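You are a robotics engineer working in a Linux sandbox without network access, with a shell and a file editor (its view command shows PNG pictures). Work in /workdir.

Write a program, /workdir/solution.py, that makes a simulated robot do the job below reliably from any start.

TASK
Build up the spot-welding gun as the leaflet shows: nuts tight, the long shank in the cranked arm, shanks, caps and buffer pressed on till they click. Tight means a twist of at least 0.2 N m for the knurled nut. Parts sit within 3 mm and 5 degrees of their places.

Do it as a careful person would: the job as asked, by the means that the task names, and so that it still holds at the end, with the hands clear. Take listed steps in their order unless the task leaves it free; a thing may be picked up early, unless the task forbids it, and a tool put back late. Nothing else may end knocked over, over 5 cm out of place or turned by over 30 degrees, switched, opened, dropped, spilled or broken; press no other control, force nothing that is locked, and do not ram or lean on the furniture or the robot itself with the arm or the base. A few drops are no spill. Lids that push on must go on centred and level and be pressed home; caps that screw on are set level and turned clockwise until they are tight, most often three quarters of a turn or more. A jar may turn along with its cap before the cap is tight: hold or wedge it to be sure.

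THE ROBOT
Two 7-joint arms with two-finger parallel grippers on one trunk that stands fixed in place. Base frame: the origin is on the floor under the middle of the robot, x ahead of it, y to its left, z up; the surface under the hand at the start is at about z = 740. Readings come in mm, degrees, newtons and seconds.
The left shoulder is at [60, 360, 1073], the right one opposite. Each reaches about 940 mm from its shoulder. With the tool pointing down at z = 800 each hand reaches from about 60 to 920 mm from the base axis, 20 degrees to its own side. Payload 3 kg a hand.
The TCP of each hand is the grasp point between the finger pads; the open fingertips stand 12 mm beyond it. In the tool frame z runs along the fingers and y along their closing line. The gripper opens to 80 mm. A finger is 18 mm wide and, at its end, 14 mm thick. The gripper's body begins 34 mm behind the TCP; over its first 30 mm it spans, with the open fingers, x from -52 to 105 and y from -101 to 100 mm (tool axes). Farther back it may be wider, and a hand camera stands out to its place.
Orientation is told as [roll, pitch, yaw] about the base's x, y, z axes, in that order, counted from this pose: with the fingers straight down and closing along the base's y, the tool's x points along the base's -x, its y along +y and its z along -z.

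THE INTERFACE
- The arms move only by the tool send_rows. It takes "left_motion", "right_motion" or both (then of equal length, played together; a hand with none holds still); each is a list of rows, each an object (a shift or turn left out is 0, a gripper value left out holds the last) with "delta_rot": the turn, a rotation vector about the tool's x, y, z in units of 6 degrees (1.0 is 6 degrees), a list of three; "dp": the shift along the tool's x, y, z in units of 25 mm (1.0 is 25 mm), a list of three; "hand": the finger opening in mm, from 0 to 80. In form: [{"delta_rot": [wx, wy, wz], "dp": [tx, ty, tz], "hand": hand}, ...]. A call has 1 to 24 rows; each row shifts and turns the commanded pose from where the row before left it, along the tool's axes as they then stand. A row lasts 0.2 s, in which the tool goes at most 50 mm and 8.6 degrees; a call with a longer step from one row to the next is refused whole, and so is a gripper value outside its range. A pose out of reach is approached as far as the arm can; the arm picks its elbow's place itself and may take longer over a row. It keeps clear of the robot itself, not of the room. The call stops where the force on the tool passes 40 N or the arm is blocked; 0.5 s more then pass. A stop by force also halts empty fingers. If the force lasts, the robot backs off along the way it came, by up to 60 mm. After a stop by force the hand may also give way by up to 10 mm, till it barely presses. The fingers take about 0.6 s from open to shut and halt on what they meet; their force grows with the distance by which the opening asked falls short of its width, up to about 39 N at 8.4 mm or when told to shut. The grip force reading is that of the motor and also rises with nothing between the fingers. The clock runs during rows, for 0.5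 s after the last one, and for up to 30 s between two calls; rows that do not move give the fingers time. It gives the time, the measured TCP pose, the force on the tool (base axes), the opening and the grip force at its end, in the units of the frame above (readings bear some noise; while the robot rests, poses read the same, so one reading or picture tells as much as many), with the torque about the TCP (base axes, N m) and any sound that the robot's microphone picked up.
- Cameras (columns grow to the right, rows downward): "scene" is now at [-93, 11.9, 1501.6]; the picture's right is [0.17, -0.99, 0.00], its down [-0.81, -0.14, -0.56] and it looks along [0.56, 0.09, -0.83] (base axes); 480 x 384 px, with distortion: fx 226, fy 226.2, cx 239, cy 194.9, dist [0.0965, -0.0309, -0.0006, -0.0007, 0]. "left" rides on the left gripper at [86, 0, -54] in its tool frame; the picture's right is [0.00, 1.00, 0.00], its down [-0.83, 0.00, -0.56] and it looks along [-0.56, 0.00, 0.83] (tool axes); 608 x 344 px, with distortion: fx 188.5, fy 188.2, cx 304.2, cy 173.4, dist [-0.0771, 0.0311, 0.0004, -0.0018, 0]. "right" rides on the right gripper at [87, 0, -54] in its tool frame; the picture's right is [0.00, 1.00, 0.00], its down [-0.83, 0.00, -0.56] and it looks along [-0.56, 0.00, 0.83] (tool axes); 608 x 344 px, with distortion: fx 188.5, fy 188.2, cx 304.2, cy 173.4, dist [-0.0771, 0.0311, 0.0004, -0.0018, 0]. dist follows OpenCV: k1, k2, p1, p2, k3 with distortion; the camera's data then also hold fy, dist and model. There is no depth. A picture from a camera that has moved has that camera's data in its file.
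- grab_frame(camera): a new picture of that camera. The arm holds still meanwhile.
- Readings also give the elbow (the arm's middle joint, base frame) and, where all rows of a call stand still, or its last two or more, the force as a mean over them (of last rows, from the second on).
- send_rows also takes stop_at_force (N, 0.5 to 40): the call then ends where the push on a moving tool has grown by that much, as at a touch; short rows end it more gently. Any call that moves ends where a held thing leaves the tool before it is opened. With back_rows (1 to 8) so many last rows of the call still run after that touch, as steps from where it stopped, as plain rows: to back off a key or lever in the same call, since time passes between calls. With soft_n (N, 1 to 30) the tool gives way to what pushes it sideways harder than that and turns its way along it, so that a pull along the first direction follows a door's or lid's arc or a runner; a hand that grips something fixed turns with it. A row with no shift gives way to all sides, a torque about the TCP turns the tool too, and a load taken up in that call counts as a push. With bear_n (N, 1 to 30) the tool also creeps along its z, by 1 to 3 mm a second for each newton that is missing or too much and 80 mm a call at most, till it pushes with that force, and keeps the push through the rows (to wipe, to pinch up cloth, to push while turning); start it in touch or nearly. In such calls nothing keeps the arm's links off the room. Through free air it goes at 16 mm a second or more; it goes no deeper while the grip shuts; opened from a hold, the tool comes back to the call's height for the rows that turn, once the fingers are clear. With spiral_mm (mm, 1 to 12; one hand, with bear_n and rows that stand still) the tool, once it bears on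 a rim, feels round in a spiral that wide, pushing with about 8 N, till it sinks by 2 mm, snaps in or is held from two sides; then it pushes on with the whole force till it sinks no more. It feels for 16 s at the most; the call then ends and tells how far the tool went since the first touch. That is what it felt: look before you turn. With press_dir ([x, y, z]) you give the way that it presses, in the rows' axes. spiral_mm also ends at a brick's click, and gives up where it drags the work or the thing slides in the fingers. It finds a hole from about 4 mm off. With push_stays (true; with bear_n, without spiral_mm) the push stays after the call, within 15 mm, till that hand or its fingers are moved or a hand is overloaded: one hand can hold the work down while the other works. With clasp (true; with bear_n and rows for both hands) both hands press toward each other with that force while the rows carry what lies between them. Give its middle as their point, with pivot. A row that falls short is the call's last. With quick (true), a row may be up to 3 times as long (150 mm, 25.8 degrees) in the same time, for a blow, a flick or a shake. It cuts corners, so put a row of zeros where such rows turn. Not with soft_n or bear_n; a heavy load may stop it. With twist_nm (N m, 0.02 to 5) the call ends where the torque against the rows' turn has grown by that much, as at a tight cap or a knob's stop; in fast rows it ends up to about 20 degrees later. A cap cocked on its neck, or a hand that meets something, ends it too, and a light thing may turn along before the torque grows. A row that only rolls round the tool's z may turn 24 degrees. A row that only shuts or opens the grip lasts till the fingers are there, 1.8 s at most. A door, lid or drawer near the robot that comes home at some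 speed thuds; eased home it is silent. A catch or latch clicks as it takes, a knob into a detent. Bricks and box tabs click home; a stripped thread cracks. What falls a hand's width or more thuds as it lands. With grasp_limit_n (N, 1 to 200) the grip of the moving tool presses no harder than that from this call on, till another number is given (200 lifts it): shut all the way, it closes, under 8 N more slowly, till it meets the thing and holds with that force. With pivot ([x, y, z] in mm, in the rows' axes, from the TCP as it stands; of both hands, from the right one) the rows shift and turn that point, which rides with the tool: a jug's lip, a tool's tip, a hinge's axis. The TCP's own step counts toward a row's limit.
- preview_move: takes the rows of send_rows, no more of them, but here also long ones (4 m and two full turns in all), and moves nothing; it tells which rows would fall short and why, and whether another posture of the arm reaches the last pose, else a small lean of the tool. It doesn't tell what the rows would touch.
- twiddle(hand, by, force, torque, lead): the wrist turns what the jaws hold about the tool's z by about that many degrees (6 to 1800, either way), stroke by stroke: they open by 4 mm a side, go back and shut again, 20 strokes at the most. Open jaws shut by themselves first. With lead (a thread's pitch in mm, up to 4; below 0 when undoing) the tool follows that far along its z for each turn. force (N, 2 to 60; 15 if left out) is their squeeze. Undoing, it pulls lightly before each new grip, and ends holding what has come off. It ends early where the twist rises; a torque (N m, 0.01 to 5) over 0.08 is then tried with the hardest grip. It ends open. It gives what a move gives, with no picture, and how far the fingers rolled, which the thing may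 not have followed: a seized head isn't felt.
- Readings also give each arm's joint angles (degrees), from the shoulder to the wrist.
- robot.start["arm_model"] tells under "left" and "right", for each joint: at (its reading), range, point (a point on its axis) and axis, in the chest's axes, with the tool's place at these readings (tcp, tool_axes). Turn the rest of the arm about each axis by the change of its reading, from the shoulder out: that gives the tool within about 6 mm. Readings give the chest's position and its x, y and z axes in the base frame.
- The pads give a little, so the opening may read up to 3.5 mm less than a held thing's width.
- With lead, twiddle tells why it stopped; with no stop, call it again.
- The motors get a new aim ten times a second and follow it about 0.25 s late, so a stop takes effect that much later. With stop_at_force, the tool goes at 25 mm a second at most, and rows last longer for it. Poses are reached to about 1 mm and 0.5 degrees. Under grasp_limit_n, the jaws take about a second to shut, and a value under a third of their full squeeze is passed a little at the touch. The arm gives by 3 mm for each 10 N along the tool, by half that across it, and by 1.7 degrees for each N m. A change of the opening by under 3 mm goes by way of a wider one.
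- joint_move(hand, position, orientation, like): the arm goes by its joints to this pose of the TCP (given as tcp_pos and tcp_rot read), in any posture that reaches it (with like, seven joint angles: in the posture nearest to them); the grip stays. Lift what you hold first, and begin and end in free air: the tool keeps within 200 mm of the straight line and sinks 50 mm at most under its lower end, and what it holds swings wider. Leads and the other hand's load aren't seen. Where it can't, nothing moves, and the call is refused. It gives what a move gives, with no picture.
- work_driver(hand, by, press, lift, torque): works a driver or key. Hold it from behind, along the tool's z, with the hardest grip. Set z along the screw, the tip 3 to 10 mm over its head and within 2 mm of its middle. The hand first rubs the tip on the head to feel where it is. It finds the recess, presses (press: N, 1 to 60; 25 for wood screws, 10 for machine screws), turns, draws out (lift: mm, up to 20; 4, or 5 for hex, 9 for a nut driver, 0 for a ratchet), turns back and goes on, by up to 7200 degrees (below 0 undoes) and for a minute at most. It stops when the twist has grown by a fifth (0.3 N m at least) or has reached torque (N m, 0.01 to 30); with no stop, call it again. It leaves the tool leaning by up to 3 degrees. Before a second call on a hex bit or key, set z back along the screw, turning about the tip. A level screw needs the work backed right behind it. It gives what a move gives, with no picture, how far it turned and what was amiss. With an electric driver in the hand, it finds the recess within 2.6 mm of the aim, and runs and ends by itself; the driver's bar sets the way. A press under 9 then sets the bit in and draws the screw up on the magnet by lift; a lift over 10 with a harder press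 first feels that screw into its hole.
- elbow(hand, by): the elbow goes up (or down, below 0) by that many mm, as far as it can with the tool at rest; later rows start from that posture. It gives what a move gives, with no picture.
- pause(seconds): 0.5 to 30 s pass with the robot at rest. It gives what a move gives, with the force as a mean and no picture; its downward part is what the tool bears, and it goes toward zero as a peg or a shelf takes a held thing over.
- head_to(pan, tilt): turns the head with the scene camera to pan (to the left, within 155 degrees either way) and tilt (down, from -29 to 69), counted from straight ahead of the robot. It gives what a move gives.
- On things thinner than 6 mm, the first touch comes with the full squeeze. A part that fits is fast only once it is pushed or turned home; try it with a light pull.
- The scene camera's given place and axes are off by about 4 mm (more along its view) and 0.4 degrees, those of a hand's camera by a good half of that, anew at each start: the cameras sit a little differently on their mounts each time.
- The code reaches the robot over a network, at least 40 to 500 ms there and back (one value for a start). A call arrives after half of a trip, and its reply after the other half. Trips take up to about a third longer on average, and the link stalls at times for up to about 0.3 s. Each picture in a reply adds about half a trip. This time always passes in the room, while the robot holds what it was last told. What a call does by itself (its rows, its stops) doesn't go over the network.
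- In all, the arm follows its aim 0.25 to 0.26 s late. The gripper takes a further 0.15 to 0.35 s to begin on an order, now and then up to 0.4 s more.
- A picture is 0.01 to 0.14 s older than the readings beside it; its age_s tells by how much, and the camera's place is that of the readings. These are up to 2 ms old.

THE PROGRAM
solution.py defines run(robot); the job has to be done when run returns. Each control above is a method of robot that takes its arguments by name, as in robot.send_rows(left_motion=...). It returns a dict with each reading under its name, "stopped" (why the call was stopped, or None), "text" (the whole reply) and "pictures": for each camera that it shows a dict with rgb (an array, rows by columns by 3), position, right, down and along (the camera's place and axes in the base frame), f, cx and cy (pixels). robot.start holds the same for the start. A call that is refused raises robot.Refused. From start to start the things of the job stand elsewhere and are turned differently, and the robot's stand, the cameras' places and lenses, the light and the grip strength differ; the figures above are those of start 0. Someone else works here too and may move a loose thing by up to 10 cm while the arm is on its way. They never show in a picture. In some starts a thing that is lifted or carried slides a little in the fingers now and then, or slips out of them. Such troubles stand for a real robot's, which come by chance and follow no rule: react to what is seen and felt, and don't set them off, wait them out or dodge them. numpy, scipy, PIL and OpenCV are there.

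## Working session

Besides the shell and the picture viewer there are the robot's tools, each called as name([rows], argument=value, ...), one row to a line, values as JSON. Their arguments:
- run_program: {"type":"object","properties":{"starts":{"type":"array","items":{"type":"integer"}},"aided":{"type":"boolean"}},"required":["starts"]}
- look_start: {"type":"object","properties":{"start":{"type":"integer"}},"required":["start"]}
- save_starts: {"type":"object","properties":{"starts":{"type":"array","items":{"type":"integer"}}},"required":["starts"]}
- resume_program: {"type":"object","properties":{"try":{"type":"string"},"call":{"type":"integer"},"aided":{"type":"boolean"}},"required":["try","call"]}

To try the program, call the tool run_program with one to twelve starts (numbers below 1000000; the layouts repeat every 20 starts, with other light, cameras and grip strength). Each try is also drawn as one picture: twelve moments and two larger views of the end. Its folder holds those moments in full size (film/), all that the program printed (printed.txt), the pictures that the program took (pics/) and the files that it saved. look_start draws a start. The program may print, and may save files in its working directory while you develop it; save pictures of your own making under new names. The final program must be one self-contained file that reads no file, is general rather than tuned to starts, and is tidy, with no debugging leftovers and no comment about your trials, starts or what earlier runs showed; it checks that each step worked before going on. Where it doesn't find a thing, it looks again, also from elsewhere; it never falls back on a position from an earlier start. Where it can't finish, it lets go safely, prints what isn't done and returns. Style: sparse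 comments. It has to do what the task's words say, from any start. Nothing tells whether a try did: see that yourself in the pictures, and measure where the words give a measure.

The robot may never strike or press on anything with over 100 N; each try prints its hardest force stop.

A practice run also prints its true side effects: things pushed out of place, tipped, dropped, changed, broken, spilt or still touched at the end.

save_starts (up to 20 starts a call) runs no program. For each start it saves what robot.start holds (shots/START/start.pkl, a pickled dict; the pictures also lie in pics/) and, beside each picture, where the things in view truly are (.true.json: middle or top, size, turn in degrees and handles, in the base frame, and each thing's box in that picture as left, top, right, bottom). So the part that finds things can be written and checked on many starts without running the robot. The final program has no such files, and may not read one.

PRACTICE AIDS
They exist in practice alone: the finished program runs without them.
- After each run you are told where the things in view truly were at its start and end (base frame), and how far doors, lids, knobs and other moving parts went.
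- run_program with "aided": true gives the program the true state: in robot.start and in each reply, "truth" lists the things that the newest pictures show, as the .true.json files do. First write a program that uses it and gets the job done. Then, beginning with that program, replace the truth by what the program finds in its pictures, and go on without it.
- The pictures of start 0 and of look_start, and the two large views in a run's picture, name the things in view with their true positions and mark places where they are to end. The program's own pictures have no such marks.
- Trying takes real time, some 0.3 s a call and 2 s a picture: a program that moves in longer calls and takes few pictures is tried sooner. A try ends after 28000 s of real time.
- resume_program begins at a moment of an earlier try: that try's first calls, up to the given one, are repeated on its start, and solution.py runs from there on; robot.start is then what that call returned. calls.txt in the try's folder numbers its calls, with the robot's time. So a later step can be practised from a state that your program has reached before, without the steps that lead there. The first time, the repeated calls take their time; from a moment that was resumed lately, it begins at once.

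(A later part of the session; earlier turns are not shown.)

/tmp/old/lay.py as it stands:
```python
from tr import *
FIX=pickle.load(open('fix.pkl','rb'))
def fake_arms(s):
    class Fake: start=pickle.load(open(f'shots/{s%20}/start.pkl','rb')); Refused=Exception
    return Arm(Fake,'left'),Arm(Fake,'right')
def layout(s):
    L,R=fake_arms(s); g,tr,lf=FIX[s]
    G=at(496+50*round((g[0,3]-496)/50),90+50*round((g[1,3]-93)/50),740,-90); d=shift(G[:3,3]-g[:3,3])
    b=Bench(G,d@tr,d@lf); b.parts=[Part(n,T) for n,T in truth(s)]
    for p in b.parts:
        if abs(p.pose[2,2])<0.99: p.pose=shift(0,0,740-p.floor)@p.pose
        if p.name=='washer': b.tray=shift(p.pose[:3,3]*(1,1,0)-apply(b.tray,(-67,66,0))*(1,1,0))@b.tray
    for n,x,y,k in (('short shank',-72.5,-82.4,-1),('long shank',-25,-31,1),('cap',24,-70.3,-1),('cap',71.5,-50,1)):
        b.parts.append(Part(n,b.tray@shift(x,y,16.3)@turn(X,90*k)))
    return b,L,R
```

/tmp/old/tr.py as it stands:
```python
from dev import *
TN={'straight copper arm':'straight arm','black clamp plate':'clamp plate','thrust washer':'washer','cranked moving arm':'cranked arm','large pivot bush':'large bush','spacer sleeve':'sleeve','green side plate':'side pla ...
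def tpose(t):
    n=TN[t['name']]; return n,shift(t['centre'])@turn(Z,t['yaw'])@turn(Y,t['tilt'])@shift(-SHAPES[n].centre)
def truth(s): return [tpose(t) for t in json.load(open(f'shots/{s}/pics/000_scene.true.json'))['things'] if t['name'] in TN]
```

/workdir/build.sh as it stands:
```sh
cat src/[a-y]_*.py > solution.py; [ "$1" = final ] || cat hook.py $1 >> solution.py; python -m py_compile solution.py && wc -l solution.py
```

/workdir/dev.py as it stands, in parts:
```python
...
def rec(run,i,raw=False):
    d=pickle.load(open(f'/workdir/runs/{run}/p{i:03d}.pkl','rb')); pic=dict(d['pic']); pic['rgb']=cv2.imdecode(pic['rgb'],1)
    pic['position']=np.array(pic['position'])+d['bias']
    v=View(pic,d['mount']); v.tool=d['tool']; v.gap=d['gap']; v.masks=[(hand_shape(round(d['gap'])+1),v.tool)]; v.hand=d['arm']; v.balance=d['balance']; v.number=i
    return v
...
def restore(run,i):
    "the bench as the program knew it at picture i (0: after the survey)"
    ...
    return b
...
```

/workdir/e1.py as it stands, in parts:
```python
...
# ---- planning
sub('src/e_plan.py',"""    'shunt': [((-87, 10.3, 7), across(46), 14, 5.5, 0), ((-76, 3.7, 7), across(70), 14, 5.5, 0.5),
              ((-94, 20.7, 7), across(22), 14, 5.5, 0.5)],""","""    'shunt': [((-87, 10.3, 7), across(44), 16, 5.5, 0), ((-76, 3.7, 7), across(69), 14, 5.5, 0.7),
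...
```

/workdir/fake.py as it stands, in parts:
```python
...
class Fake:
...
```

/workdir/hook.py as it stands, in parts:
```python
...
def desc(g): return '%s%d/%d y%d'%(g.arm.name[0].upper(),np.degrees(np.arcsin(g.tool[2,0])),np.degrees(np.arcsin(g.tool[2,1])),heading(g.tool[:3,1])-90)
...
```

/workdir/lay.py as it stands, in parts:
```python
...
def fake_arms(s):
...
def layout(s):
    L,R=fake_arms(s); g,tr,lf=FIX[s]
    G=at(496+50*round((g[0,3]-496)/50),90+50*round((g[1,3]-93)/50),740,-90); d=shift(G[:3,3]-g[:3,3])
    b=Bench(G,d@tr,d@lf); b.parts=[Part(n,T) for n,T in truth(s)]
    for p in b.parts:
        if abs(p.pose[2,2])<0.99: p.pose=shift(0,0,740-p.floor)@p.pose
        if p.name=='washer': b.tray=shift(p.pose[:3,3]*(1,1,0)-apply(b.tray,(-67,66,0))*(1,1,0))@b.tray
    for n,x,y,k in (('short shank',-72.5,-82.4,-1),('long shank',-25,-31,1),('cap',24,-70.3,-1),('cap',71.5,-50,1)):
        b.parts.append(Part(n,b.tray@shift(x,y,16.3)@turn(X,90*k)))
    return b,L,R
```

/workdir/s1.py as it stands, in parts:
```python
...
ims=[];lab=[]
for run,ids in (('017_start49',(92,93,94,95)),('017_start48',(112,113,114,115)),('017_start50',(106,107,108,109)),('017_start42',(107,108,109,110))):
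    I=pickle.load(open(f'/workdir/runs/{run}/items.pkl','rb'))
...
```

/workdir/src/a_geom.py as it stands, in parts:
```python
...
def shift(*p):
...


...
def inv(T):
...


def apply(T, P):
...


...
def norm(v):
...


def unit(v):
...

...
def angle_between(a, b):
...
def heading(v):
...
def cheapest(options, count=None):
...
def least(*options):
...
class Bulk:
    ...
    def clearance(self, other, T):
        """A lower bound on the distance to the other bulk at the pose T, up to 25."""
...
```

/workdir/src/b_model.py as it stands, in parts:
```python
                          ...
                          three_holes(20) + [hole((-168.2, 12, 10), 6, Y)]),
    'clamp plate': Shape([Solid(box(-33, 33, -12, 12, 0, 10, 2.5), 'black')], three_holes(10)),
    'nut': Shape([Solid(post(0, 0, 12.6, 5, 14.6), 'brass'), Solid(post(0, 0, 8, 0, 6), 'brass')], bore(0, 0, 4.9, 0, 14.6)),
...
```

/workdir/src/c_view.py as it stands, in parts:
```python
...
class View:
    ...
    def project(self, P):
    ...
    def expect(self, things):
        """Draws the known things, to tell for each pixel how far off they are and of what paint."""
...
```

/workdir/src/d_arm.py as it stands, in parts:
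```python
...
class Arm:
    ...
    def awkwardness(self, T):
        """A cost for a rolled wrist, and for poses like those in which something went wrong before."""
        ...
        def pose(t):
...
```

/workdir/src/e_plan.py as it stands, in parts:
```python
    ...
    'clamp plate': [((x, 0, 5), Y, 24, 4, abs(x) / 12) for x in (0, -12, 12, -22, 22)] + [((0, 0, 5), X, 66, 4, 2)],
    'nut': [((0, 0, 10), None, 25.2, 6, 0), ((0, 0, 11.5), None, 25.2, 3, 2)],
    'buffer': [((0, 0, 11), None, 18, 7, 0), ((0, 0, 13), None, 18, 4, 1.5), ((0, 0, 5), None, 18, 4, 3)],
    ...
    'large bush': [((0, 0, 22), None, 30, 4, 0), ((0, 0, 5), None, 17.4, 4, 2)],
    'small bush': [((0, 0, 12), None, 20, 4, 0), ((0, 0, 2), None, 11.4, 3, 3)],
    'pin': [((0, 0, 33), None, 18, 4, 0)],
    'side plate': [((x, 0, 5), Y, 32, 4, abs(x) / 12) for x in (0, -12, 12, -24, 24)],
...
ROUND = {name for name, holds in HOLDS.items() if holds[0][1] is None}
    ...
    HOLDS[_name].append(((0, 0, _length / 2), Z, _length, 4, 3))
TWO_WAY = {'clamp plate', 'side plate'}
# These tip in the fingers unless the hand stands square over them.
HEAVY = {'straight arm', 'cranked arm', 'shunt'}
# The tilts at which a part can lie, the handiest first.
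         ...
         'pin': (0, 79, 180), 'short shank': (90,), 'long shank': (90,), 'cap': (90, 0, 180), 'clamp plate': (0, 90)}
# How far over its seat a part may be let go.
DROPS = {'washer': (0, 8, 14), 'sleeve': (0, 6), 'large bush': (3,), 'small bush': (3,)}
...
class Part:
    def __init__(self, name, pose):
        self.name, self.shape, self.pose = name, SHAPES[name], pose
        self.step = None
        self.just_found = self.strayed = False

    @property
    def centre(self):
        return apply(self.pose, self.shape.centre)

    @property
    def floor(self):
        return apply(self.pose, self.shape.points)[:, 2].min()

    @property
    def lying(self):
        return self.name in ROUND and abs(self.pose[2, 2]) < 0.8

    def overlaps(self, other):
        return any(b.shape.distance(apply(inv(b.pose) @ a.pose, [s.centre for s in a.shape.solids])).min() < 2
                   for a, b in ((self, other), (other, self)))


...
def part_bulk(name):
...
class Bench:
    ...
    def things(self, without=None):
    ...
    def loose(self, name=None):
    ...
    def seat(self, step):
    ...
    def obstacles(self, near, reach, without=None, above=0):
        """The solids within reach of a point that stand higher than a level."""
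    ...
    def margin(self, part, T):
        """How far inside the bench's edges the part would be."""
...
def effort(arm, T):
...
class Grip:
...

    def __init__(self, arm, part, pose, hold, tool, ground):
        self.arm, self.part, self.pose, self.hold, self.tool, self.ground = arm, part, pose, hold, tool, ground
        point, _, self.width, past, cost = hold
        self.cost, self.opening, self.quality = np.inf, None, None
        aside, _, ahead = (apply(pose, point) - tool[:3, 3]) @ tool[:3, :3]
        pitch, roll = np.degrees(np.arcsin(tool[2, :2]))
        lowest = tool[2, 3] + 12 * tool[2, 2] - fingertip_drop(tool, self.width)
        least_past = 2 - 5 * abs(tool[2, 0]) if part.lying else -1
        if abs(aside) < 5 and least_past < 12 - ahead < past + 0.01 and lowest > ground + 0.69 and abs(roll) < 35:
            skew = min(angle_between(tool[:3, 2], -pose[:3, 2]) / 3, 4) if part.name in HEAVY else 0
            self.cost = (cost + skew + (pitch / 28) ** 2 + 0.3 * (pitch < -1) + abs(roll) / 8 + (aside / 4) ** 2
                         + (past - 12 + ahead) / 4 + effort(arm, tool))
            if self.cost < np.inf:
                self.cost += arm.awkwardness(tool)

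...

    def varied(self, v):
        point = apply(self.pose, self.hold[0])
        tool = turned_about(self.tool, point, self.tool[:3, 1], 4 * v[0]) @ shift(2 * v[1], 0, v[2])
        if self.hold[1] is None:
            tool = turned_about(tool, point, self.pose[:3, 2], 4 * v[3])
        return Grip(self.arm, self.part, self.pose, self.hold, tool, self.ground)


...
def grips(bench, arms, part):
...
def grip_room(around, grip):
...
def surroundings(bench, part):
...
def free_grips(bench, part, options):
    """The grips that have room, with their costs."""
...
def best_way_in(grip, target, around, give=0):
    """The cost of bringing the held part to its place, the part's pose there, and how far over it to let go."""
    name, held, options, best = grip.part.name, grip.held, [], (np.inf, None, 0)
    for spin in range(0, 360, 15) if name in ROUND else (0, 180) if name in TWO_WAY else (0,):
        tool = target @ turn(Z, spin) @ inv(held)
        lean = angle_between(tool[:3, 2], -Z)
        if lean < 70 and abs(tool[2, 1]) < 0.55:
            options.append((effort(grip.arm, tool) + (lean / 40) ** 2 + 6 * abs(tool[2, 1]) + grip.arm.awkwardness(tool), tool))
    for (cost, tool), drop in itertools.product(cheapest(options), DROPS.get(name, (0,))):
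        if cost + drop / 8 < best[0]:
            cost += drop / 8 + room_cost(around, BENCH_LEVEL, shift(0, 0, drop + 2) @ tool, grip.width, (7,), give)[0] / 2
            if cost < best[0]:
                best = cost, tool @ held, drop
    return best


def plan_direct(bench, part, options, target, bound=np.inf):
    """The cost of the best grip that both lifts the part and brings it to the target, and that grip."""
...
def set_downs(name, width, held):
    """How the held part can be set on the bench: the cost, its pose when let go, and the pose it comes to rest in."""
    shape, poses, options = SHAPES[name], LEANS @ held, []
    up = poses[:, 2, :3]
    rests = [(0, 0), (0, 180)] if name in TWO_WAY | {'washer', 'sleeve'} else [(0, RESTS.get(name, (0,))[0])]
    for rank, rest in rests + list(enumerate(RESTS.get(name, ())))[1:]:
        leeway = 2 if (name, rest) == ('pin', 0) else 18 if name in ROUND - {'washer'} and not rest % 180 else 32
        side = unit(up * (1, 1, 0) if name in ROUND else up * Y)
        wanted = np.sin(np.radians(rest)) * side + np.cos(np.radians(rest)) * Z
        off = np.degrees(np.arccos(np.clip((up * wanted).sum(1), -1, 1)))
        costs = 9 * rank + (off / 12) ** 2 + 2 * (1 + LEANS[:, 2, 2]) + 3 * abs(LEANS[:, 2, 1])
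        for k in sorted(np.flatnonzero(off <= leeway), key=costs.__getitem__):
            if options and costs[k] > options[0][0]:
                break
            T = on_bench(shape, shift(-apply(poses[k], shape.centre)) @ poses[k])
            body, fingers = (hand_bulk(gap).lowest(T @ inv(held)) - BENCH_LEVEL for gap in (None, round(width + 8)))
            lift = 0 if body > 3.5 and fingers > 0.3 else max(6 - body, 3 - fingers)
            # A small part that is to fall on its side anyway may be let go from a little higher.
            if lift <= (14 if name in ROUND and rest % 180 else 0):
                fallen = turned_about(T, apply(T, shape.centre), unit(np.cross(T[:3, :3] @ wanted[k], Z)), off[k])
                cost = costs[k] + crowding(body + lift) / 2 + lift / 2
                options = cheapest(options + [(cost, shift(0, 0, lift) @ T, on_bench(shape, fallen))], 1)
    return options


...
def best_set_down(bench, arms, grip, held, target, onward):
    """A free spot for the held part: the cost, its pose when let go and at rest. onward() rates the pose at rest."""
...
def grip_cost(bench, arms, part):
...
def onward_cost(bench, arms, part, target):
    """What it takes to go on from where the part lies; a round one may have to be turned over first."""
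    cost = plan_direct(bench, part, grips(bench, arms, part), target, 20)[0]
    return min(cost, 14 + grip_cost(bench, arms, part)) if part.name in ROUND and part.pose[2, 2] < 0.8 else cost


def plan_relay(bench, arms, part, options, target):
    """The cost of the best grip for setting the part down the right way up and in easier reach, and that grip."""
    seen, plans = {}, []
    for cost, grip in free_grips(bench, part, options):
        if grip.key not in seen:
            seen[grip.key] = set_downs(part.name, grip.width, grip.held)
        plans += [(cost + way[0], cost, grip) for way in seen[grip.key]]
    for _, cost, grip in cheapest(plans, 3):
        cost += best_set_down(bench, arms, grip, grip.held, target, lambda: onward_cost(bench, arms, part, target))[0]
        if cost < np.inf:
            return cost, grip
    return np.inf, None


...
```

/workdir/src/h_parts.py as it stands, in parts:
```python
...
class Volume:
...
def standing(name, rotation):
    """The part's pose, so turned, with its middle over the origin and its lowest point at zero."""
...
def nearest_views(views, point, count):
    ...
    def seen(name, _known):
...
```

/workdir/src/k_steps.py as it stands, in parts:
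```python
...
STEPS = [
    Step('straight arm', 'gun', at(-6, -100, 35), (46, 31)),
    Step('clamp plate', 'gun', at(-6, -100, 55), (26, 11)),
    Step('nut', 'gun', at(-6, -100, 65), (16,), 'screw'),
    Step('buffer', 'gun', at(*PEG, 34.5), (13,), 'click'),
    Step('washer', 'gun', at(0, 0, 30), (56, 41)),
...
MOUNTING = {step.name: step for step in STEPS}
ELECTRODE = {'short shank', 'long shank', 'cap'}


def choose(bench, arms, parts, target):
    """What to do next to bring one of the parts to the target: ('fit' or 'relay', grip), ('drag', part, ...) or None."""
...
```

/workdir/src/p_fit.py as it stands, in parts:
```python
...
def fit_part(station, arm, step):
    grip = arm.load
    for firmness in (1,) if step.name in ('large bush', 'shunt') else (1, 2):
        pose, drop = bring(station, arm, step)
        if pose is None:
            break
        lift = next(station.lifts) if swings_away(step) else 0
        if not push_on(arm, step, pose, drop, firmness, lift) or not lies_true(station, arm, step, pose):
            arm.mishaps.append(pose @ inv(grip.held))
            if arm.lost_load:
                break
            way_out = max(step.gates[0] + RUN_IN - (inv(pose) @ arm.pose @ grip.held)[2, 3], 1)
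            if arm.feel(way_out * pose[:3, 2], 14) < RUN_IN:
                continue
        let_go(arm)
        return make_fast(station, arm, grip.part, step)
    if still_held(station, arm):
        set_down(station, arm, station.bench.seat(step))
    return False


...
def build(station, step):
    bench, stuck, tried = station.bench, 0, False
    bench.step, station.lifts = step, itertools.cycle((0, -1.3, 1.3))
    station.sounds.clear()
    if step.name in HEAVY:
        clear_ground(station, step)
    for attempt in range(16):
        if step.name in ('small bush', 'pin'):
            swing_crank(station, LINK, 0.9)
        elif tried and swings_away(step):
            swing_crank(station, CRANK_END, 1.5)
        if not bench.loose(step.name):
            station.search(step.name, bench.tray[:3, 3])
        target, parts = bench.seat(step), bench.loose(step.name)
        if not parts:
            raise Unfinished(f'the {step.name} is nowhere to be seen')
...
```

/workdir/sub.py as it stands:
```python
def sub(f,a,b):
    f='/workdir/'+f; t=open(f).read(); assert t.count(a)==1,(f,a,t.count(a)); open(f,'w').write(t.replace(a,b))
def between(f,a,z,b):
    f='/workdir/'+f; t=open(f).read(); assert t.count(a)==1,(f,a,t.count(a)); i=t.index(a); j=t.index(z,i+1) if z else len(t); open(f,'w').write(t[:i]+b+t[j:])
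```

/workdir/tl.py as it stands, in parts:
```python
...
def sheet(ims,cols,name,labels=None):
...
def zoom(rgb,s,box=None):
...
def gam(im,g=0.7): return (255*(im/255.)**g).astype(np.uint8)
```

```bash
cd /workdir && export OMP_NUM_THREADS=1 PYTHONPATH=.:$PYTHONPATH && cat > /tmp/r1.py <<'EOF'
from lay import *
b=restore('017_start49',117); arms=fake_arms(9)
k={'nut':14,'buffer':3,'sleeve':5,'large bush':7,'small bush':8,'pin':9,'cap':18,'clamp plate':1,'short shank':16,'long shank':17}
b.parts=[p for p in b.parts if p.step]
for name,tilts in [('nut',(180,90,49)),('buffer',(180,90)),('sleeve',(90,)),('large bush',(180,73)),('small bush',(180,67)),('pin',(180,79)),('cap',(0,180)),('short shank',(0,180)),('long shank',(0,180)),('clamp plate',(90,))]:
  for tilt in tilts:
    bb=restore('017_start49',117); keep=[p for p in bb.parts if p.step and STEPS.index(p.step)<k[name]] if 0 else [p for p in bb.parts if p.step and [s is p.step for s in STEPS].index(True)<k[name]]
    bb.parts=keep; p=Part(name,shift(400,-150,740)@standing(name,(tilt,30))); bb.parts.append(p); st=STEPS[k[name]]
    try: target=bb.seat(st)
    except StopIteration: continue
    t=time.time(); c,a=choose(bb,arms,[p],target); s=f'{name} t{tilt}: {c:.1f} {a and a[0]}'
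    if a and a[0]!='drag':
        g=a[1]; s+=' pitch %.0f roll %.0f hold %s w%.0f'%(np.degrees(np.arcsin(g.tool[2,0])),np.degrees(np.arcsin(g.tool[2,1])),g.hold[0],g.width)
        if a[0]=='relay':
            cost,T,rest=set_downs(name,g.width,g.held)[0]; tool=T@inv(g.held)
            s+=' -> release tilt %.0f lift %.1f pitch %.0f rest %.0f'%(angle_between(T[:3,2],Z),apply(T,p.shape.points)[:,2].min()-740,np.degrees(np.arcsin(tool[2,0])),angle_between(rest[:3,2],Z))
    print(s,'%.0fs'%(time.time()-t),flush=True)
EOF
python /tmp/r1.py
```

```text
nut t180: 35.6 relay pitch -18 roll -0 hold (0, 0, 10) w25 -> release tilt 112 lift 0.0 pitch 50 rest 90 14s
nut t90: 14.0 fit pitch 44 roll 11 hold (0, 0, 10) w25 10s
nut t49: 7.0 fit pitch -10 roll -13 hold (0, 0, 11.5) w25 10s
buffer t180: 28.3 relay pitch 45 roll 0 hold (0, 0, 11) w18 -> release tilt 103 lift 0.0 pitch -32 rest 90 18s
buffer t90: 22.1 drag 23s
sleeve t90: 16.5 relay pitch -18 roll -11 hold (0, 0, 25) w20 -> release tilt 12 lift 0.0 pitch 60 rest 0 20s
large bush t180: 32.4 relay pitch 52 roll 0 hold (0, 0, 5) w17 -> release tilt 94 lift -0.0 pitch -34 rest 73 14s
large bush t73: 8.6 fit pitch 37 roll 16 hold (0, 0, 22) w30 6s
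small bush t180: 37.6 relay pitch 1 roll -0 hold (0, 0, 12) w20 -> release tilt 179 lift 0.0 pitch -0 rest 180 9s
small bush t67: 14.5 relay pitch 20 roll 13 hold (0, 0, 12) w20 -> release tilt 14 lift 0.0 pitch -32 rest 0 14s
pin t180: 36.2 relay pitch 1 roll -0 hold (0, 0, 33) w18 -> release tilt 179 lift 0.0 pitch -0 rest 180 6s
pin t79: 22.3 drag 15s
cap t0: 11.0 relay pitch 45 roll 0 hold (0, 0, 11) w16 -> release tilt 75 lift 0.0 pitch -30 rest 90 7s
cap t180: 10.4 relay pitch 45 roll 0 hold (0, 0, 11) w16 -> release tilt 105 lift 0.0 pitch -30 rest 90 7s
short shank t0: 12.0 relay pitch 52 roll 0 hold (0, 0, 27) w16 -> release tilt 82 lift 0.0 pitch -30 rest 90 7s
short shank t180: 12.0 relay pitch 45 roll 0 hold (0, 0, 27) w16 -> release tilt 105 lift 0.0 pitch -30 rest 90 7s
long shank t0: 9.0 relay pitch -36 roll 0 hold (0, 0, 33) w16 -> release tilt 80 lift 0.0 pitch 44 rest 90 7s
long shank t180: 7.1 fit pitch 45 roll 0 hold (0, 0, 33) w16 3s
clamp plate t90: 8.9 drag 11s
```

```bash
cd /workdir && export OMP_NUM_THREADS=1 PYTHONPATH=.:$PYTHONPATH && python - <<'EOF'
from sub import sub
E='src/e_plan.py'
sub(E, '''    'nut': [((0, 0, 10), None, 25.2, 6, 0), ((0, 0, 11.5), None, 25.2, 3, 2)],''',
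 '''    'nut': [((0, 0, 10), None, 25.2, 6, 0), ((0, 0, 11.5), None, 25.2, 3, 2), ((0, 0, 7), None, 25.2, 3, 3)],''')
sub(E, '''((0, 0, 2), None, 11.4, 3, 3)],''', '''((0, 0, 2), None, 11.4, 3, 3), ((0, 0, 2), None, 11.4, 0.5, 4)],''')
sub(E, '''    'pin': [((0, 0, 33), None, 18, 4, 0)],''', '''    'pin': [((0, 0, 33), None, 18, 4, 0), ((0, 0, 11), None, 7.8, 4, 4)],''')
sub(E, '''        leeway = 2 if (name, rest) == ('pin', 0) else 18 if name in ROUND - {'washer'} and not rest % 180 else 32
''', '''        leeway = LEEWAYS.get((name, rest), 18 if name in ROUND - {'washer'} and not rest % 180 else 32)
''')
sub(E, '''# How far over its seat''', '''# How far off such a tilt it may be let go, where that is little.
LEEWAYS = {('pin', 0): 2, ('nut', 90): 13, ('small bush', 67): 29}
# How far over its seat''')
EOF
cat > mb.py <<'EOF'
"parts fallen on the open bench, offline: python mb.py SEED COUNT"
from fake import *
CASES=[('nut',180),('nut',90),('nut',49),('buffer',180),('buffer',90),('sleeve',90),('large bush',180),('large bush',73),('small bush',180),('small bush',67),('pin',180),('pin',79),('cap',0),('cap',180),('cap',90),('short shank',90),('long shank',90),('clamp plate',90),('washer',180),('side plate',180)]
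RIDGE={'nut':[(28,0),(70,49),(106,90),(999,180)],'buffer':[(40,0),(135,90),(999,180)],'sleeve':[(30,0),(150,90),(999,180)],'large bush':[(26,0),(110,73),(999,180)],'small bush':[(26,0),(104,67),(999,180)],'pin':[(5,0),(140,79),(999,180)],'cap':[(35,0),(165,90),(999,180)],'short shank':[(10,0),(999,90)],'long shank':[(8,0),(999,90)]}
for seed in range(int(sys.argv[1]),int(sys.argv[1])+int(sys.argv[2])):
    name,tilt=CASES[seed%len(CASES)]
    if sys.argv[3:] and name not in sys.argv[3].split(','): continue
    rng=np.random.default_rng(seed); s=int(rng.integers(20)); r=Fake(s,{}); b=r.b; arms=fake_arms(s)
    k=int(rng.choice([i for i,st in enumerate(STEPS) if st.name==name]))
    for st in STEPS[:k]:
        p=b.loose(st.name)[0]; p.pose=b.seat(st); p.step=st
    st=STEPS[k]; p=b.loose(name)[0]; target=b.seat(st); b.step=st; c0=p.centre
    for _ in range(200):
        c=c0+rng.uniform(0,0.8)*(target[:3,3]-c0)+rng.normal(size=3)*40
        T=shift(c[0],c[1],740)@standing(name,(tilt,rng.uniform(0,360)))
        if b.obstacles(c,200,p).clearance(part_bulk(name),T)>1 and b.margin(p,T)>10: break
    p.pose=T; o=[]; t=time.time(); head='%d s%d k%d %s t%d g%s'%(seed,s,k,name,tilt,apply(inv(b.gun),p.centre)[:2].round().astype(int).tolist())
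    for tries in range(6):
        c,a=choose(b,arms,[p],target)
        if c==np.inf: o.append('**FAIL**'); break
        if a[0]=='fit':
            g=a[1]; way=best_way_in(g,target,b.obstacles(target[:3,3],330,p)); tool=way[1]@inv(g.held)
            o.append(f'fit {c:.1f} {desc(g)} at {np.degrees(np.arcsin(tool[2,0])):.0f}/{np.degrees(np.arcsin(tool[2,1])):.0f}'); break
        if a[0]=='relay':
            g=a[1]; _,T,rest=best_set_down(b,arms,g,g.held,target,lambda: min(onward_cost(b,arms,p,target),40)); tl=angle_between(T[:3,2],Z)
            new=next(n for lim,n in RIDGE[name] if tl<lim) if name in RIDGE else None
            o.append(f'relay {c:.1f} {desc(g)} w{g.width:.0f} let go t{tl:.0f} up{apply(T,p.shape.points)[:,2].min()-740:.0f}>{new}')
            if new is None: p.pose=rest
            else:
                cc=apply(T,p.shape.centre); p.pose=shift(cc[0],cc[1],740)@standing(name,(new,heading(T[:3,2])+90+rng.normal()*8))
        else: p.pose=shift(a[4]-2.5*(not a[5])*unit(a[4]))@p.pose; o.append(f'drag {c:.1f} {norm(a[4]):.0f} {a[5]}')
    else: o.append('**LOOP**')
    print(head,' | '.join(o),'%.0fs'%(time.time()-t),flush=True)
EOF
(python mb.py 0 20 > /tmp/mb0.txt 2>&1 &) ; python mb.py 20 20 > /tmp/mb1.txt 2>&1; sleep 45; cat /tmp/mb0.txt /tmp/mb1.txt | sed -E 's/ y-?[0-9]+//g' | cut -c1-250
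```

```text
Still running in the background as job /tmp/bash_jobs.1000/8d0ed4f5b3e7 (pid 11384).
```

```bash
sleep 60; cat /tmp/mb0.txt /tmp/mb1.txt | sed -E 's/ y-?[0-9]+//g' | cut -c1-250
```

```text
0 s17 k14 nut t180 g[65, 108] relay 37.8 L11/0 w25 let go t180 up0>180 | relay 33.4 L45/0 w25 let go t101 up0>90 | relay 10.5 R-25/0 w25 let go t17 up0>0 | fit 0.4 R0/0 at -0/-0 76s
1 s9 k12 nut t90 g[436, 90] fit 11.3 R-24/10 at 65/0 14s
2 s16 k11 nut t49 g[183, -205] fit 3.1 L24/0 at -24/-0 2s
3 s16 k3 buffer t180 g[266, 93] relay 26.5 R-25/0 w18 let go t109 up-0>90 | fit 5.3 L38/0 at -51/0 30s
4 s14 k3 buffer t90 g[187, -108] drag 22.1 90 True | fit 9.7 L38/-5 at -51/-0 45s
5 s13 k5 sleeve t90 g[196, -76] drag 26.9 63 False | relay 25.8 L9/0 w20 let go t90 up0>90 | fit 8.4 R38/0 at -51/-0 75s
6 s8 k7 large bush t180 g[205, 48] relay 30.9 R-36/0 w17 let go t94 up0>73 | relay 9.9 L24/10 w30 let go t12 up0>0 | fit 1.5 L0/0 at -0/-0 45s
7 s18 k7 large bush t73 g[336, -188] fit 8.6 R37/-16 at -33/-0 6s
8 s14 k8 small bush t180 g[255, -209] relay 37.4 L0/0 w20 let go t180 up0>180 | relay 37.4 L0/0 w20 let go t180 up0>180 | relay 37.4 L0/0 w20 let go t180 up0>180 | relay 37.4 L0/0 w20 let go t180 up0>180 | relay 37.4 L0/0 w20 let go t180 up0>180 | re
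9 s8 k8 small bush t67 g[208, 84] relay 11.8 R1/14 w20 let go t17 up0>0 | fit 1.5 L0/0 at -0/0 20s
10 s15 k9 pin t180 g[167, -167] relay 36.2 R0/0 w18 let go t180 up0>180 | relay 36.0 R0/0 w18 let go t180 up0>180 | relay 36.0 R0/0 w18 let go t180 up0>180 | relay 36.0 R0/0 w18 let go t180 up0>180 | relay 36.0 R0/0 w18 let go t180 up0>180 | relay 36
11 s2 k9 pin t79 g[94, 143] drag 21.5 120 True | fit 5.1 R28/0 at -50/0 12s
12 s12 k18 cap t0 g[69, -136] relay 12.9 R45/0 w16 let go t75 up0>90 | fit 2.2 L9/0 at 10/-0 14s
13 s17 k19 cap t180 g[186, -15] relay 14.6 R-23/0 w16 let go t109 up0>90 | fit 3.4 L0/6 at -0/-0 18s
14 s3 k19 cap t90 g[205, -75] fit 2.3 L9/0 at 10/0 0s
15 s18 k16 short shank t90 g[9, -159] relay 8.8 R32/-3 w16 let go t91 up0>90 | fit 1.3 L0/0 at -0/-0 11s
20 s17 k11 nut t180 g[132, -215] relay 27.8 L45/0 w25 let go t101 up-0>90 | fit 6.1 L31/0 at -58/0 33s
21 s6 k14 nut t90 g[213, 53] relay 32.8 EL13/0 w15 let go t90 up0>90 | relay 28.4 R0/-9 w25 let go t89 up0>90 | relay 27.2 R0/0 w25 let go t90 up0>90 | relay 27.2 R0/0 w25 let go t90 up0>90 | relay 27.2 R0/0 w25 let go t90 up0>90 | relay 27.2 R0/0 w2
22 s15 k11 nut t49 g[117, -174] fit 2.4 L31/0 at -17/0 2s
23 s0 k3 buffer t180 g[186, -25] drag 20.5 30 True | relay 29.7 L38/0 w18 let go t109 up-0>90 | fit 7.1 R-31/0 at 59/-0 55s
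24 s7 k3 buffer t90 g[195, -151] relay 25.9 R37/1 w18 let go t92 up0>90 | fit 7.1 L45/0 at -45/0 45s
25 s10 k5 sleeve t90 g[259, -161] relay 9.5 L-18/0 w20 let go t18 up-0>0 | fit 0.5 L0/0 at -0/0 21s
26 s17 k7 large bush t180 g[204, -65] relay 39.8 L6/0 w17 let go t179 up0>180 | relay 33.6 L51/0 w17 let go t94 up0>73 | fit 9.2 R37/16 at -33/-0 61s
27 s0 k7 large bush t73 g[199, 51] relay 15.3 L0/-16 w30 let go t16 up0>0 | fit 1.5 R0/0 at -0/-0 25s
28 s13 k8 small bush t180 g[84, -136] relay 40.7 R9/0 w20 let go t180 up0>180 | relay 37.4 L0/0 w20 let go t180 up0>180 | relay 37.4 L0/0 w20 let go t180 up0>180 | relay 37.4 L0/0 w20 let go t180 up0>180 | relay 37.4 L0/0 w20 let go t180 up0>180 | re
```

```bash
cd /workdir && kill -- -$(cat /tmp/bash_jobs.1000/8d0ed4f5b3e7/pid) 2>/dev/null; pkill -f mb.py; export OMP_NUM_THREADS=1 PYTHONPATH=.:$PYTHONPATH && cat > /tmp/r2.py <<'EOF'
from lay import *
arms=fake_arms(9); bb=restore('017_start49',117); bb.parts=[]
for name,tilt in [('nut',90),('nut',180),('small bush',180),('pin',180),('buffer',90),('sleeve',90),('pin',79)]:
  for yaw in (30,120,210,300)[:4 if tilt<180 else 1]:
    p=Part(name,shift(360,50,740)@standing(name,(tilt,yaw))); bb.parts=[p]; t=time.time()
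    G=grips(bb,arms,p); out={}; seen={}
    for c,g in free_grips(bb,p,G):
        if g.key not in seen: seen[g.key]=set_downs(name,g.width,g.held)
        for w in seen[g.key]:
            k=round(angle_between(w[2][:3,2],Z)); tool=w[1]@inv(g.held)
            out[k]=min(out.get(k,(99,)),(round(c+w[0],1),'%s h%s let go t%.0f p%.0f up%.0f'%(desc(g),g.hold[0][2],angle_between(w[1][:3,2],Z),np.degrees(np.arcsin(tool[2,0])),apply(w[1],p.shape.points)[:,2].min()-740)))
    print(name,tilt,yaw,len(G),sorted({(g.hold[0][2],g.hold[3],round(np.degrees(np.arcsin(g.tool[2,0])))) for c,g in free_grips(bb,p,G) if abs(g.tool[2,0])>.4}) if tilt==180 else '',out,'%.0fs'%(time.time()-t),flush=True)
EOF
timeout 200 python /tmp/r2.py | cut -c1-420
```

```text
Traceback (most recent call last):
  File "/tmp/r2.py", line 11, in <module>
    out[k]=min(out.get(k,(99,)),(round(c+w[0],1),'%s h%s let go t%.0f p%.0f up%.0f'%(desc(g),g.hold[0][2],angle_between(w[1][:3,2],Z),np.degrees(np.arcsin(tool[2,0])),apply(w[1],p.shape.points)[:,2].min()-740)))
                                                                                     ^^^^
NameError: name 'desc' is not defined
```

```bash
cd /workdir && export OMP_NUM_THREADS=1 PYTHONPATH=.:$PYTHONPATH && sed -i 's/^from lay import \*/from fake import */' /tmp/r2.py && timeout 200 python /tmp/r2.py | sed 's/np.float64//g' | cut -c1-420
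```

```text
nut 90 30 587  {90: ((11.1), 'R9/-11 h10 let go t90 p10 up0')} 2s
nut 90 120 685  {90: ((9.7), 'L17/0 h10 let go t90 p18 up0')} 2s
nut 90 210 588  {90: ((11.0), 'R9/-10 h10 let go t90 p10 up0'), 0: ((4.5), 'R44/0 h10 let go t15 p-30 up0')} 2s
nut 90 300 685  {90: ((9.4), 'L9/0 h10 let go t90 p10 up0'), 0: ((4.5), 'L45/0 h10 let go t15 p-30 up0')} 2s
nut 180 30 891 [(7, 3, 25), (7, 3, 32), (7, 3, 39), (7, 3, 45), (10, 6, 25)] {180: ((18.5), 'L0/0 h10 let go t180 p-0 up-0'), 90: ((16.5), 'L45/0 h7 let go t101 p-34 up0')} 4s
small bush 180 30 985 [(2, 0.5, -25), (2, 0.5, 25), (2, 0.5, 32), (2, 0.5, 39), (2, 0.5, 45), (2, 3, -25), (2, 3, 25), (2, 3, 32)] {180: ((18.7), 'L0/0 h12 let go t180 p-0 up0')} 4s
pin 180 30 744 [(11, 4, -25), (11, 4, 25), (11, 4, 32), (11, 4, 39), (11, 4, 45), (11, 4, 52), (33, 4, 25), (33, 4, 32)] {180: ((18.0), 'L0/0 h33 let go t180 p-0 up0'), 79: ((19.1), 'L52/0 h11 let go t96 p-32 up0')} 4s
buffer 90 30 369  {90: ((12.0), 'R9/-11 h11 let go t90 p10 up0')} 1s
buffer 90 120 445  {90: ((9.8), 'R-10/0 h11 let go t90 p-10 up0')} 1s
buffer 90 210 369  {90: ((11.9), 'R9/-10 h11 let go t90 p10 up0'), 0: ((5.2), 'R44/0 h11 let go t13 p-32 up0')} 1s
buffer 90 300 445  {90: ((9.7), 'R-10/0 h11 let go t90 p-10 up0'), 0: ((5.3), 'L45/0 h11 let go t13 p-32 up0')} 1s
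sleeve 90 30 621  {90: ((12.0), 'L0/10 h21 let go t90 p-0 up0'), 0: ((4.6), 'R44/0 h21 let go t9 p-36 up0'), 180: ((6.9), 'R44/-5 h21 let go t167 p-32 up0')} 2s
sleeve 90 120 733  {90: ((9.5), 'L9/0 h21 let go t90 p10 up0'), 0: ((4.7), 'L45/0 h21 let go t9 p-36 up0'), 180: ((5.6), 'L45/0 h21 let go t165 p-30 up0')} 2s
sleeve 90 210 621  {90: ((12.0), 'L0/10 h21 let go t90 p-0 up0'), 0: ((4.6), 'R44/0 h21 let go t9 p-36 up0'), 180: ((6.9), 'R44/-5 h21 let go t167 p-32 up0')} 2s
sleeve 90 300 733  {90: ((9.5), 'L9/0 h21 let go t90 p10 up0'), 0: ((4.7), 'L45/0 h21 let go t9 p-36 up0'), 180: ((5.6), 'L45/0 h21 let go t165 p-30 up0')} 2s
pin 79 30 190  {79: ((11.2), 'R9/-10 h33 let go t79 p10 up0')} 0s
pin 79 120 235  {79: ((10.1), 'L24/0 h33 let go t80 p24 up0')} 1s
pin 79 210 189  {79: ((10.4), 'R17/-5 h33 let go t79 p18 up0'), 0: ((2.4), 'R38/0 h33 let go t2 p-38 up0')} 0s
pin 79 300 228  {79: ((9.3), 'L9/0 h33 let go t79 p10 up0'), 0: ((2.4), 'L38/0 h33 let go t2 p-38 up0')} 1s
```

```bash
cd /workdir && export OMP_NUM_THREADS=1 PYTHONPATH=.:$PYTHONPATH && python - <<'EOF'
from sub import sub
E='src/e_plan.py'
sub(E, "('small bush', 67): 29}", "('small bush', 67): 35}")
sub(E, "# How far off such a tilt it may be let go, where that is little.", "# How far off such a tilt it may be let go and still come to lie so.")
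sub(E, "costs = 9 * rank + (off", "costs = 9 * rank ** 2 + (off")
sub(E, '''    cost = plan_direct(bench, part, grips(bench, arms, part), target, 20)[0]
    return min(cost, 14 + grip_cost(bench, arms, part)) if part.name in ROUND and part.pose[2, 2] < 0.8 else cost
''', '''    options = grips(bench, arms, part)
    cost = plan_direct(bench, part, options, target, 20)[0]
    if part.name in ROUND - ELECTRODE and part.pose[2, 2] < 0.8:
        around, cost = surroundings(bench, part), min(cost, 32)
        for grip in options:
            if 8 + grip.cost < cost and 8 + grip.cost + grip.laying_cost < cost:
                cost = min(cost, 8 + grip.cost + grip.laying_cost + grip_room(around, grip))
    return cost
''')
sub(E, '''    seen, plans = {}, []
    for cost, grip in free_grips(bench, part, options):
        if grip.key not in seen:
            seen[grip.key] = set_downs(part.name, grip.width, grip.held)
        plans += [(cost + way[0], cost, grip) for way in seen[grip.key]]
    for _, cost, grip in cheapest(plans, 3):
''', '''    for _, cost, grip in cheapest([(cost + grip.laying_cost, cost, grip) for cost, grip in free_grips(bench, part, options)], 3):
''')
sub(E, '''    def __init__(self, arm, part, pose, hold, tool, ground):
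''', '''    laying_costs = {}

    def __init__(self, arm, part, pose, hold, tool, ground):
''')
sub(E, '''    def varied(self, v):
        point = apply(self.pose''', '''    @property
    def laying_cost(self):
        key = self.part.name, self.width, self.key[1]
        if key not in self.laying_costs:
            self.laying_costs[key] = least((np.inf,), *set_downs(self.part.name, self.width, self.held))[0]
        return self.laying_costs[key]

    def varied(self, v):
        point = apply(self.pose''')
sub(E, '''TWO_WAY = {'clamp plate', 'side plate'}
''', '''TWO_WAY = {'clamp plate', 'side plate'}
ELECTRODE = {'short shank', 'long shank', 'cap'}
''')
sub('src/k_steps.py', '''ELECTRODE = {'short shank', 'long shank', 'cap'}
''', '')
EOF
grep -n "def least" -A5 src/a_geom.py; grep -n "def cheapest" -A5 src/a_geom.py
(timeout 170 sh -c 'for s in 8 21; do python mb.py $s 1; done' > /tmp/mb0.txt 2>&1 &) ; timeout 170 sh -c 'for s in 10 15 26; do python mb.py $s 1; done' > /tmp/mb1.txt 2>&1; cat /tmp/mb0.txt /tmp/mb1.txt | sed -E 's/ y-?[0-9]+//g' | cut -c1-250
```

```text
95:def least(*options):
96-    return min(options, key=lambda o: o[0])
97-
98-
99-def climb(cost, start, vary, rounds):
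100-    """Keeps each random change that lowers the cost; the changes get smaller as it goes."""
91:def cheapest(options, count=None):
92-    return sorted((o for o in options if o[0] < np.inf), key=lambda o: o[0])[:count]
93-
94-
95-def least(*options):
96-    return min(options, key=lambda o: o[0])
8 s14 k8 small bush t180 g[255, -209] relay 36.8 L45/0 w11 let go t101 up0>67 | fit 6.2 L44/5 at -22/-0 21s
10 s15 k9 pin t180 g[167, -167] relay 30.3 L52/0 w8 let go t96 up0>79 | fit 4.6 L24/0 at -54/-0 23s
15 s18 k16 short shank t90 g[9, -159] relay 8.8 R32/-3 w16 let go t91 up0>90 | fit 1.3 L0/0 at -0/-0 9s
26 s17 k7 large bush t180 g[204, -65] relay 38.1 L45/0 w17 let go t101 up0>73 | fit 8.3 R37/16 at -33/-0 32s
```

```bash
cd /workdir && cat /tmp/mb0.txt | cut -c1-250; for f in runs/01[5-8]*/log.txt; do awk -v f=$(basename $(dirname $f)) '/^STEP/{s=$2" "$3" "$4} /push.* pitch (2[5-9]|[3-9][0-9])$/{print f, s, $0}' $f; done | sed -E 's/ t[0-9]+\.[0-9]//' | cut -c1-170; grep -c "bring failed" runs/01[5-8]*/log.txt | grep -v ":0"
```

```text
8 s14 k8 small bush t180 g[255, -209] relay 36.8 L45/0 w11 let go t101 up0>67 | fit 6.2 L44/5 at -22/-0 21s
21 s6 k14 nut t90 g[213, 53] relay 34.6 EL13/0 w15 let go t90 up0>90 | relay 12.2 R-24/10 w25 let go t17 up0>0 | fit 0.4 L0/0 at -0/0 56s
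015_start21 9 pin   push calls 18 at [0.6 0.9 1.7] drop 0 misses  [] pitch 45
015_start22 9 pin   push calls 21 at [-0.9 0.3 2.1] drop 0 misses  [] pitch 44
015_start27 5 sleeve   push calls 25 at [-1.3 -0.1 5.4] drop 6 misses  [] pitch 45
015_start38 3 buffer   push calls 15 at [0.6 -0.1 1.2] drop 0 misses  ['snap'] pitch 45
016_start24 6 cranked arm   push calls 23 at [0.3 -0.3 1.8] drop 0 misses  [] pitch 26
017_start41 3 buffer   push calls 17 at [0.1 0.8 0.7] drop 0 misses  ['snap'] pitch 44
017_start41 4 washer   push calls 21 at [1.4 0.5 14.2] drop 14 misses  [] pitch 25
017_start41 15 nut   push calls 14 at [0.0 0.0 9.3] drop 0 misses  [] pitch 25
017_start44 6 cranked arm   push calls 24 at [-0.8 1.6 1.8] drop 0 misses  [] pitch 26
017_start47 4 washer   push calls 24 at [0.9 0.8 0.4] drop 0 misses  [] pitch 32
017_start47 5 sleeve   push calls 23 at [-1.0 -0.3 5.9] drop 6 misses  [] pitch 45
017_start47 8 small bush   push calls 10 at [0.5 -0.4 3.2] drop 3 misses  [] pitch 27
017_start48 3 buffer   push calls 18 at [0.6 1.0 0.8] drop 0 misses  ['snap'] pitch 32
017_start50 19 cap   push calls 11 at [0.4 -0.0 4.1] drop 0 misses  ['pop'] pitch 32
017_start51 6 cranked arm   push calls 23 at [-0.1 0.3 1.1] drop 0 misses  [] pitch 25
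018_start61 4 washer   push calls 20 at [-0.1 -0.2 14.6] drop 14 misses  [] pitch 25
018_start62 18 cap  !push failed calls 48 at [-0.4 -0.3 8.2] drop 0 misses [-0.1 -0.6] [-0.4 1.6] [-0.3 -0.2] [1.4 -0.4] [1.1 0.7] [-2.0 -0.2] [-0.2 -2.4] [-2.0 -2.3] [-2
018_start63 7 large bush   push calls 24 at [0.4 0.9 2.7] drop 3 misses  [] pitch 33
runs/015_start21/log.txt:1
runs/015_start22/log.txt:1
runs/015_start23/log.txt:8
runs/015_start25/log.txt:4
runs/015_start27/log.txt:1
runs/015_start29/log.txt:1
runs/015_start30/log.txt:1
runs/015_start33/log.txt:1
runs/015_start38/log.txt:10
runs/015_start39/log.txt:1
runs/016_start23/log.txt:1
runs/016_start24/log.txt:1
runs/016_start33/log.txt:1
runs/017_start40/log.txt:2
runs/017_start41/log.txt:10
runs/017_start42/log.txt:6
runs/017_start45/log.txt:3
runs/017_start46/log.txt:1
runs/017_start47/log.txt:1
runs/017_start49/log.txt:1
runs/017_start50/log.txt:2
runs/017_start51/log.txt:1
runs/018_start52/log.txt:1
runs/018_start53/log.txt:1
runs/018_start56/log.txt:1
runs/018_start59/log.txt:2
```

```bash
cd /workdir && export OMP_NUM_THREADS=1 PYTHONPATH=.:$PYTHONPATH && python - <<'EOF'
from sub import sub
sub('src/e_plan.py', '''            options.append((effort(grip.arm, tool) + (lean / 40) ** 2 + 6 * abs(tool[2, 1]) + grip.arm.awkwardness(tool), tool))
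''', '''            slant = (lean / 40) ** 2 + max(lean - 46, 0) / 3 + 6 * abs(tool[2, 1])
            options.append((effort(grip.arm, tool) + slant + grip.arm.awkwardness(tool), tool))
''')
from dev import *
run='017_start45'; b=restore(run,62); c=apply(b.gun,(126,-13,29)); vs=[rec(run,i) for i in range(62,110)]
for v in vs: v.expect(b.things())
near=nearest_views(vs,c,6); ims=[]
for v in near:
    uv=v.project(c); lo=np.clip(uv-(70,55),0,v.size-(140,110)).astype(int); ims.append(gam(zoom(np.clip(v.img,0,255).astype(np.uint8),3,list(np.r_[lo,lo+(140,110)])),.7))
sheet(ims,3,'v/a.png',[f'{v.number} d{norm(v.eye-c):.0f}' for v in near])
EOF
grep -n "def paint_maps" -B22 -A26 src/g_find.py
```

```text
1-
2-
3-# ---------------------------------------------------------------- finding things
4-
5-HUES = {'red': (0, 13), 'copper': (37, 13), 'brass': (76, 13), 'green': (137, 22)}
6-
7-
8-def ramp(v, low, high):
9-    return np.clip((v - low) / (high - low), 0, 1)
10-
11-
12-def bench_colour(views):
13-    P = level_grid(300, 850, -450, 700, BENCH_LEVEL, 10).reshape(-1, 3)
14-    colours = np.vstack([v.sample(v.project(P[v.sees(P)])) for v in views if v.sees(P).any()])
15-    blueness = np.log(colours[:, 2] + 4) - np.log(colours[:, 0] + 4)
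16-    return np.median(colours[blueness > np.percentile(blueness, 60)], 0)
17-
18-
19:def paint_maps(view, paints):
20-    """How well each pixel matches each paint, with the bench's blue as the white balance."""
21-    r, g, b = np.log((view.img + 4) / (view.balance + 4).astype(np.float32)).transpose(2, 0, 1)
22-    light, u, v = (r + g + b) / 3, r - g - 0.14, g - b - 0.135
23-    strength, hue = ramp(np.hypot(u, v), 0.12, 0.26), np.degrees(np.arctan2(v, u))
24-    blue = ramp(-(u + v) * 0.707, 0.05, 0.13) * (1 - ramp(np.abs(u - v), 0.12, 0.25))
25-    neutral = (1 - blue) * (1 - strength)
26-    maps = {'bench': blue, 'steel': neutral, 'grey': neutral, 'black': neutral * ramp(-light, -0.1, 0.15),
27-            'white': neutral * ramp(light, 0.3, 0.6), 'silver': neutral * ramp(light, -0.1, 0.3)}
28-    if 'grey' in paints and view.expected is not None:
29-        shaded = ramp(cv2.dilate(light, np.ones((31, 31))) - light, 0.2, 0.45)
30-        maps['grey'] = neutral * np.where(view.expected == PAINTS.index('bench'), 1, shaded)
31-    for paint in set(paints) & set(HUES):
32-        maps[paint] = strength * np.exp(-0.5 * (wrap(hue - HUES[paint][0]) / HUES[paint][1]) ** 4)
33-    return np.dstack([maps[paint] for paint in paints]).astype(np.float32)
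34-
35-
36-def probe_search(views, probes, poses):
37-    """The pose at which groups of points (paint, weight, points) fall best on their paints."""
38-    total = np.zeros(len(poses))
39-    for view in views:
40-        maps = paint_maps(view, [paint for paint, _, _ in probes])
41-        placed = inv(view.T) @ poses
42-        for k, (_, weight, P) in enumerate(probes):
43-            uv = view.pixels((P @ placed[:, :3, :3].transpose(0, 2, 1) + placed[:, None, :3, 3]).astype(np.float32))
44-            total += weight * np.where(view.holds(uv), view.sample(uv, maps[..., k].copy()), 0.3).mean(1)
45-    return poses[total.argmax()]
```

View /workdir/v/a.png

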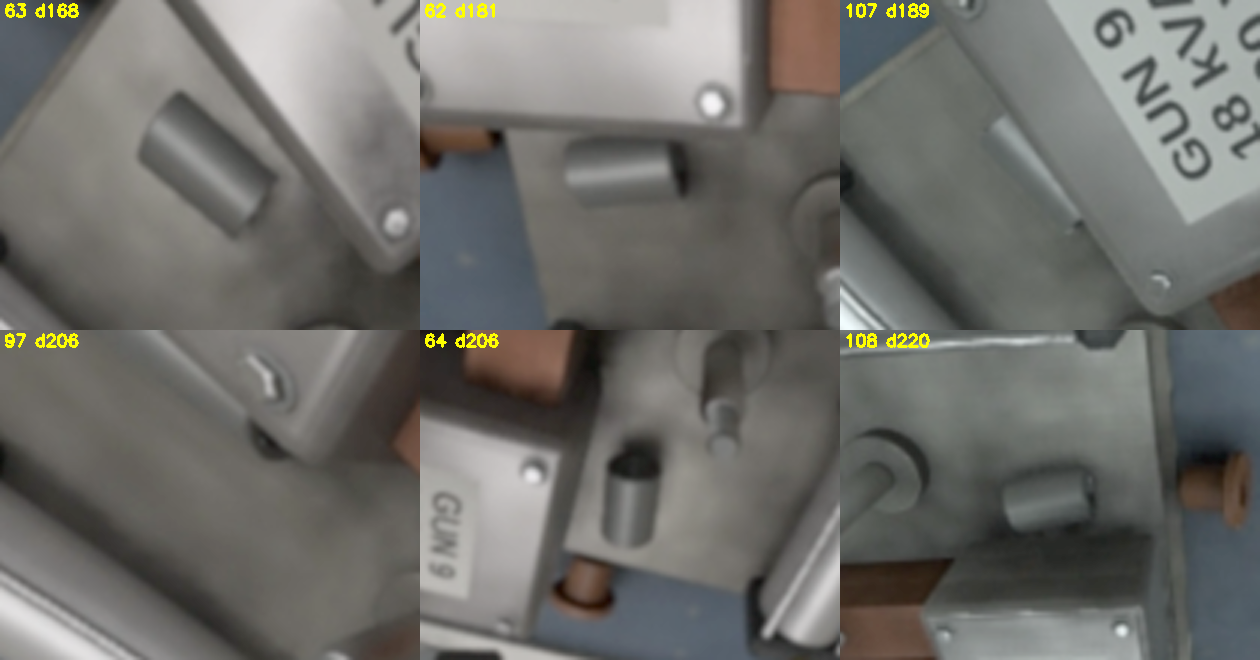

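```bash
cd /workdir && export OMP_NUM_THREADS=1 PYTHONPATH=.:$PYTHONPATH && sh build.sh && (timeout 400 python fake.py 3 > /tmp/f3.txt 2>&1 &) ; timeout 300 python g6.py 018_start62 2>&1 | tail -12 | cut -c1-200; grep -n "pop\|snap" fake.py | cut -c1-240; sleep 200; tail -12 /tmp/f3.txt | cut -c1-200
```

```text
2704 solution.py
   5 ([546.7, 34.5, 739.9], -89.9) [   0.41 1400.  ]
   10 ([546.7, 40.2, 739.9], -89.9) [   0.65 1400.  ]
   15 ([546.7, 40.4, 739.9], -89.9) [   0.65 1400.  ]
right cal2 ([546.7, 39.9, 739.7], -90.0) ([511.7, -276.7, 739.7], -89.9) [-0.52 -1.64  6.58] (np.float64(0.6276364664016566), 3359)
left cal ([545.3, 40.1, 739.7], -90.0) ([510.3, -277.4, 739.7], -89.9) [-1.24 -1.23 -1.43] (np.float64(0.6938623046126143), 2701)
   -10 ([545.3, 30.2, 739.7], -90.0) [   0.36 1400.  ]
   -5 ([545.3, 39.0, 739.7], -90.0) [   0.59 1400.  ]
   0 ([545.3, 39.9, 739.7], -90.0) [   0.73 1400.  ]
   5 ([545.2, 43.5, 739.7], -90.0) [   0.42 1400.  ]
   10 ([545.3, 49.0, 739.7], -90.0) [   0.35 1400.  ]
   15 ([545.3, 56.0, 739.7], -90.0) [   0.35 1400.  ]
left cal2 ([545.3, 40.1, 739.7], -90.0) ([510.2, -277.2, 739.7], -89.9) [-1.27 -1.18 -1.47] (np.float64(0.6950833243686027), 2701)
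26:                if st.fixing=='click' and not s.clicked and (lim-z)*3.3>(10 if st.name=='cap' else 5): s.clicked=True; s.heard='snap'; lim=0
46:        if s.faults.get(n)==s.k: s.faults.pop(n); print('FAULT',n); return True
90:                            if last.loosely and o.get('grasp_limit_n',200)>=9: last.loosely=False; s.heard='snap'
```

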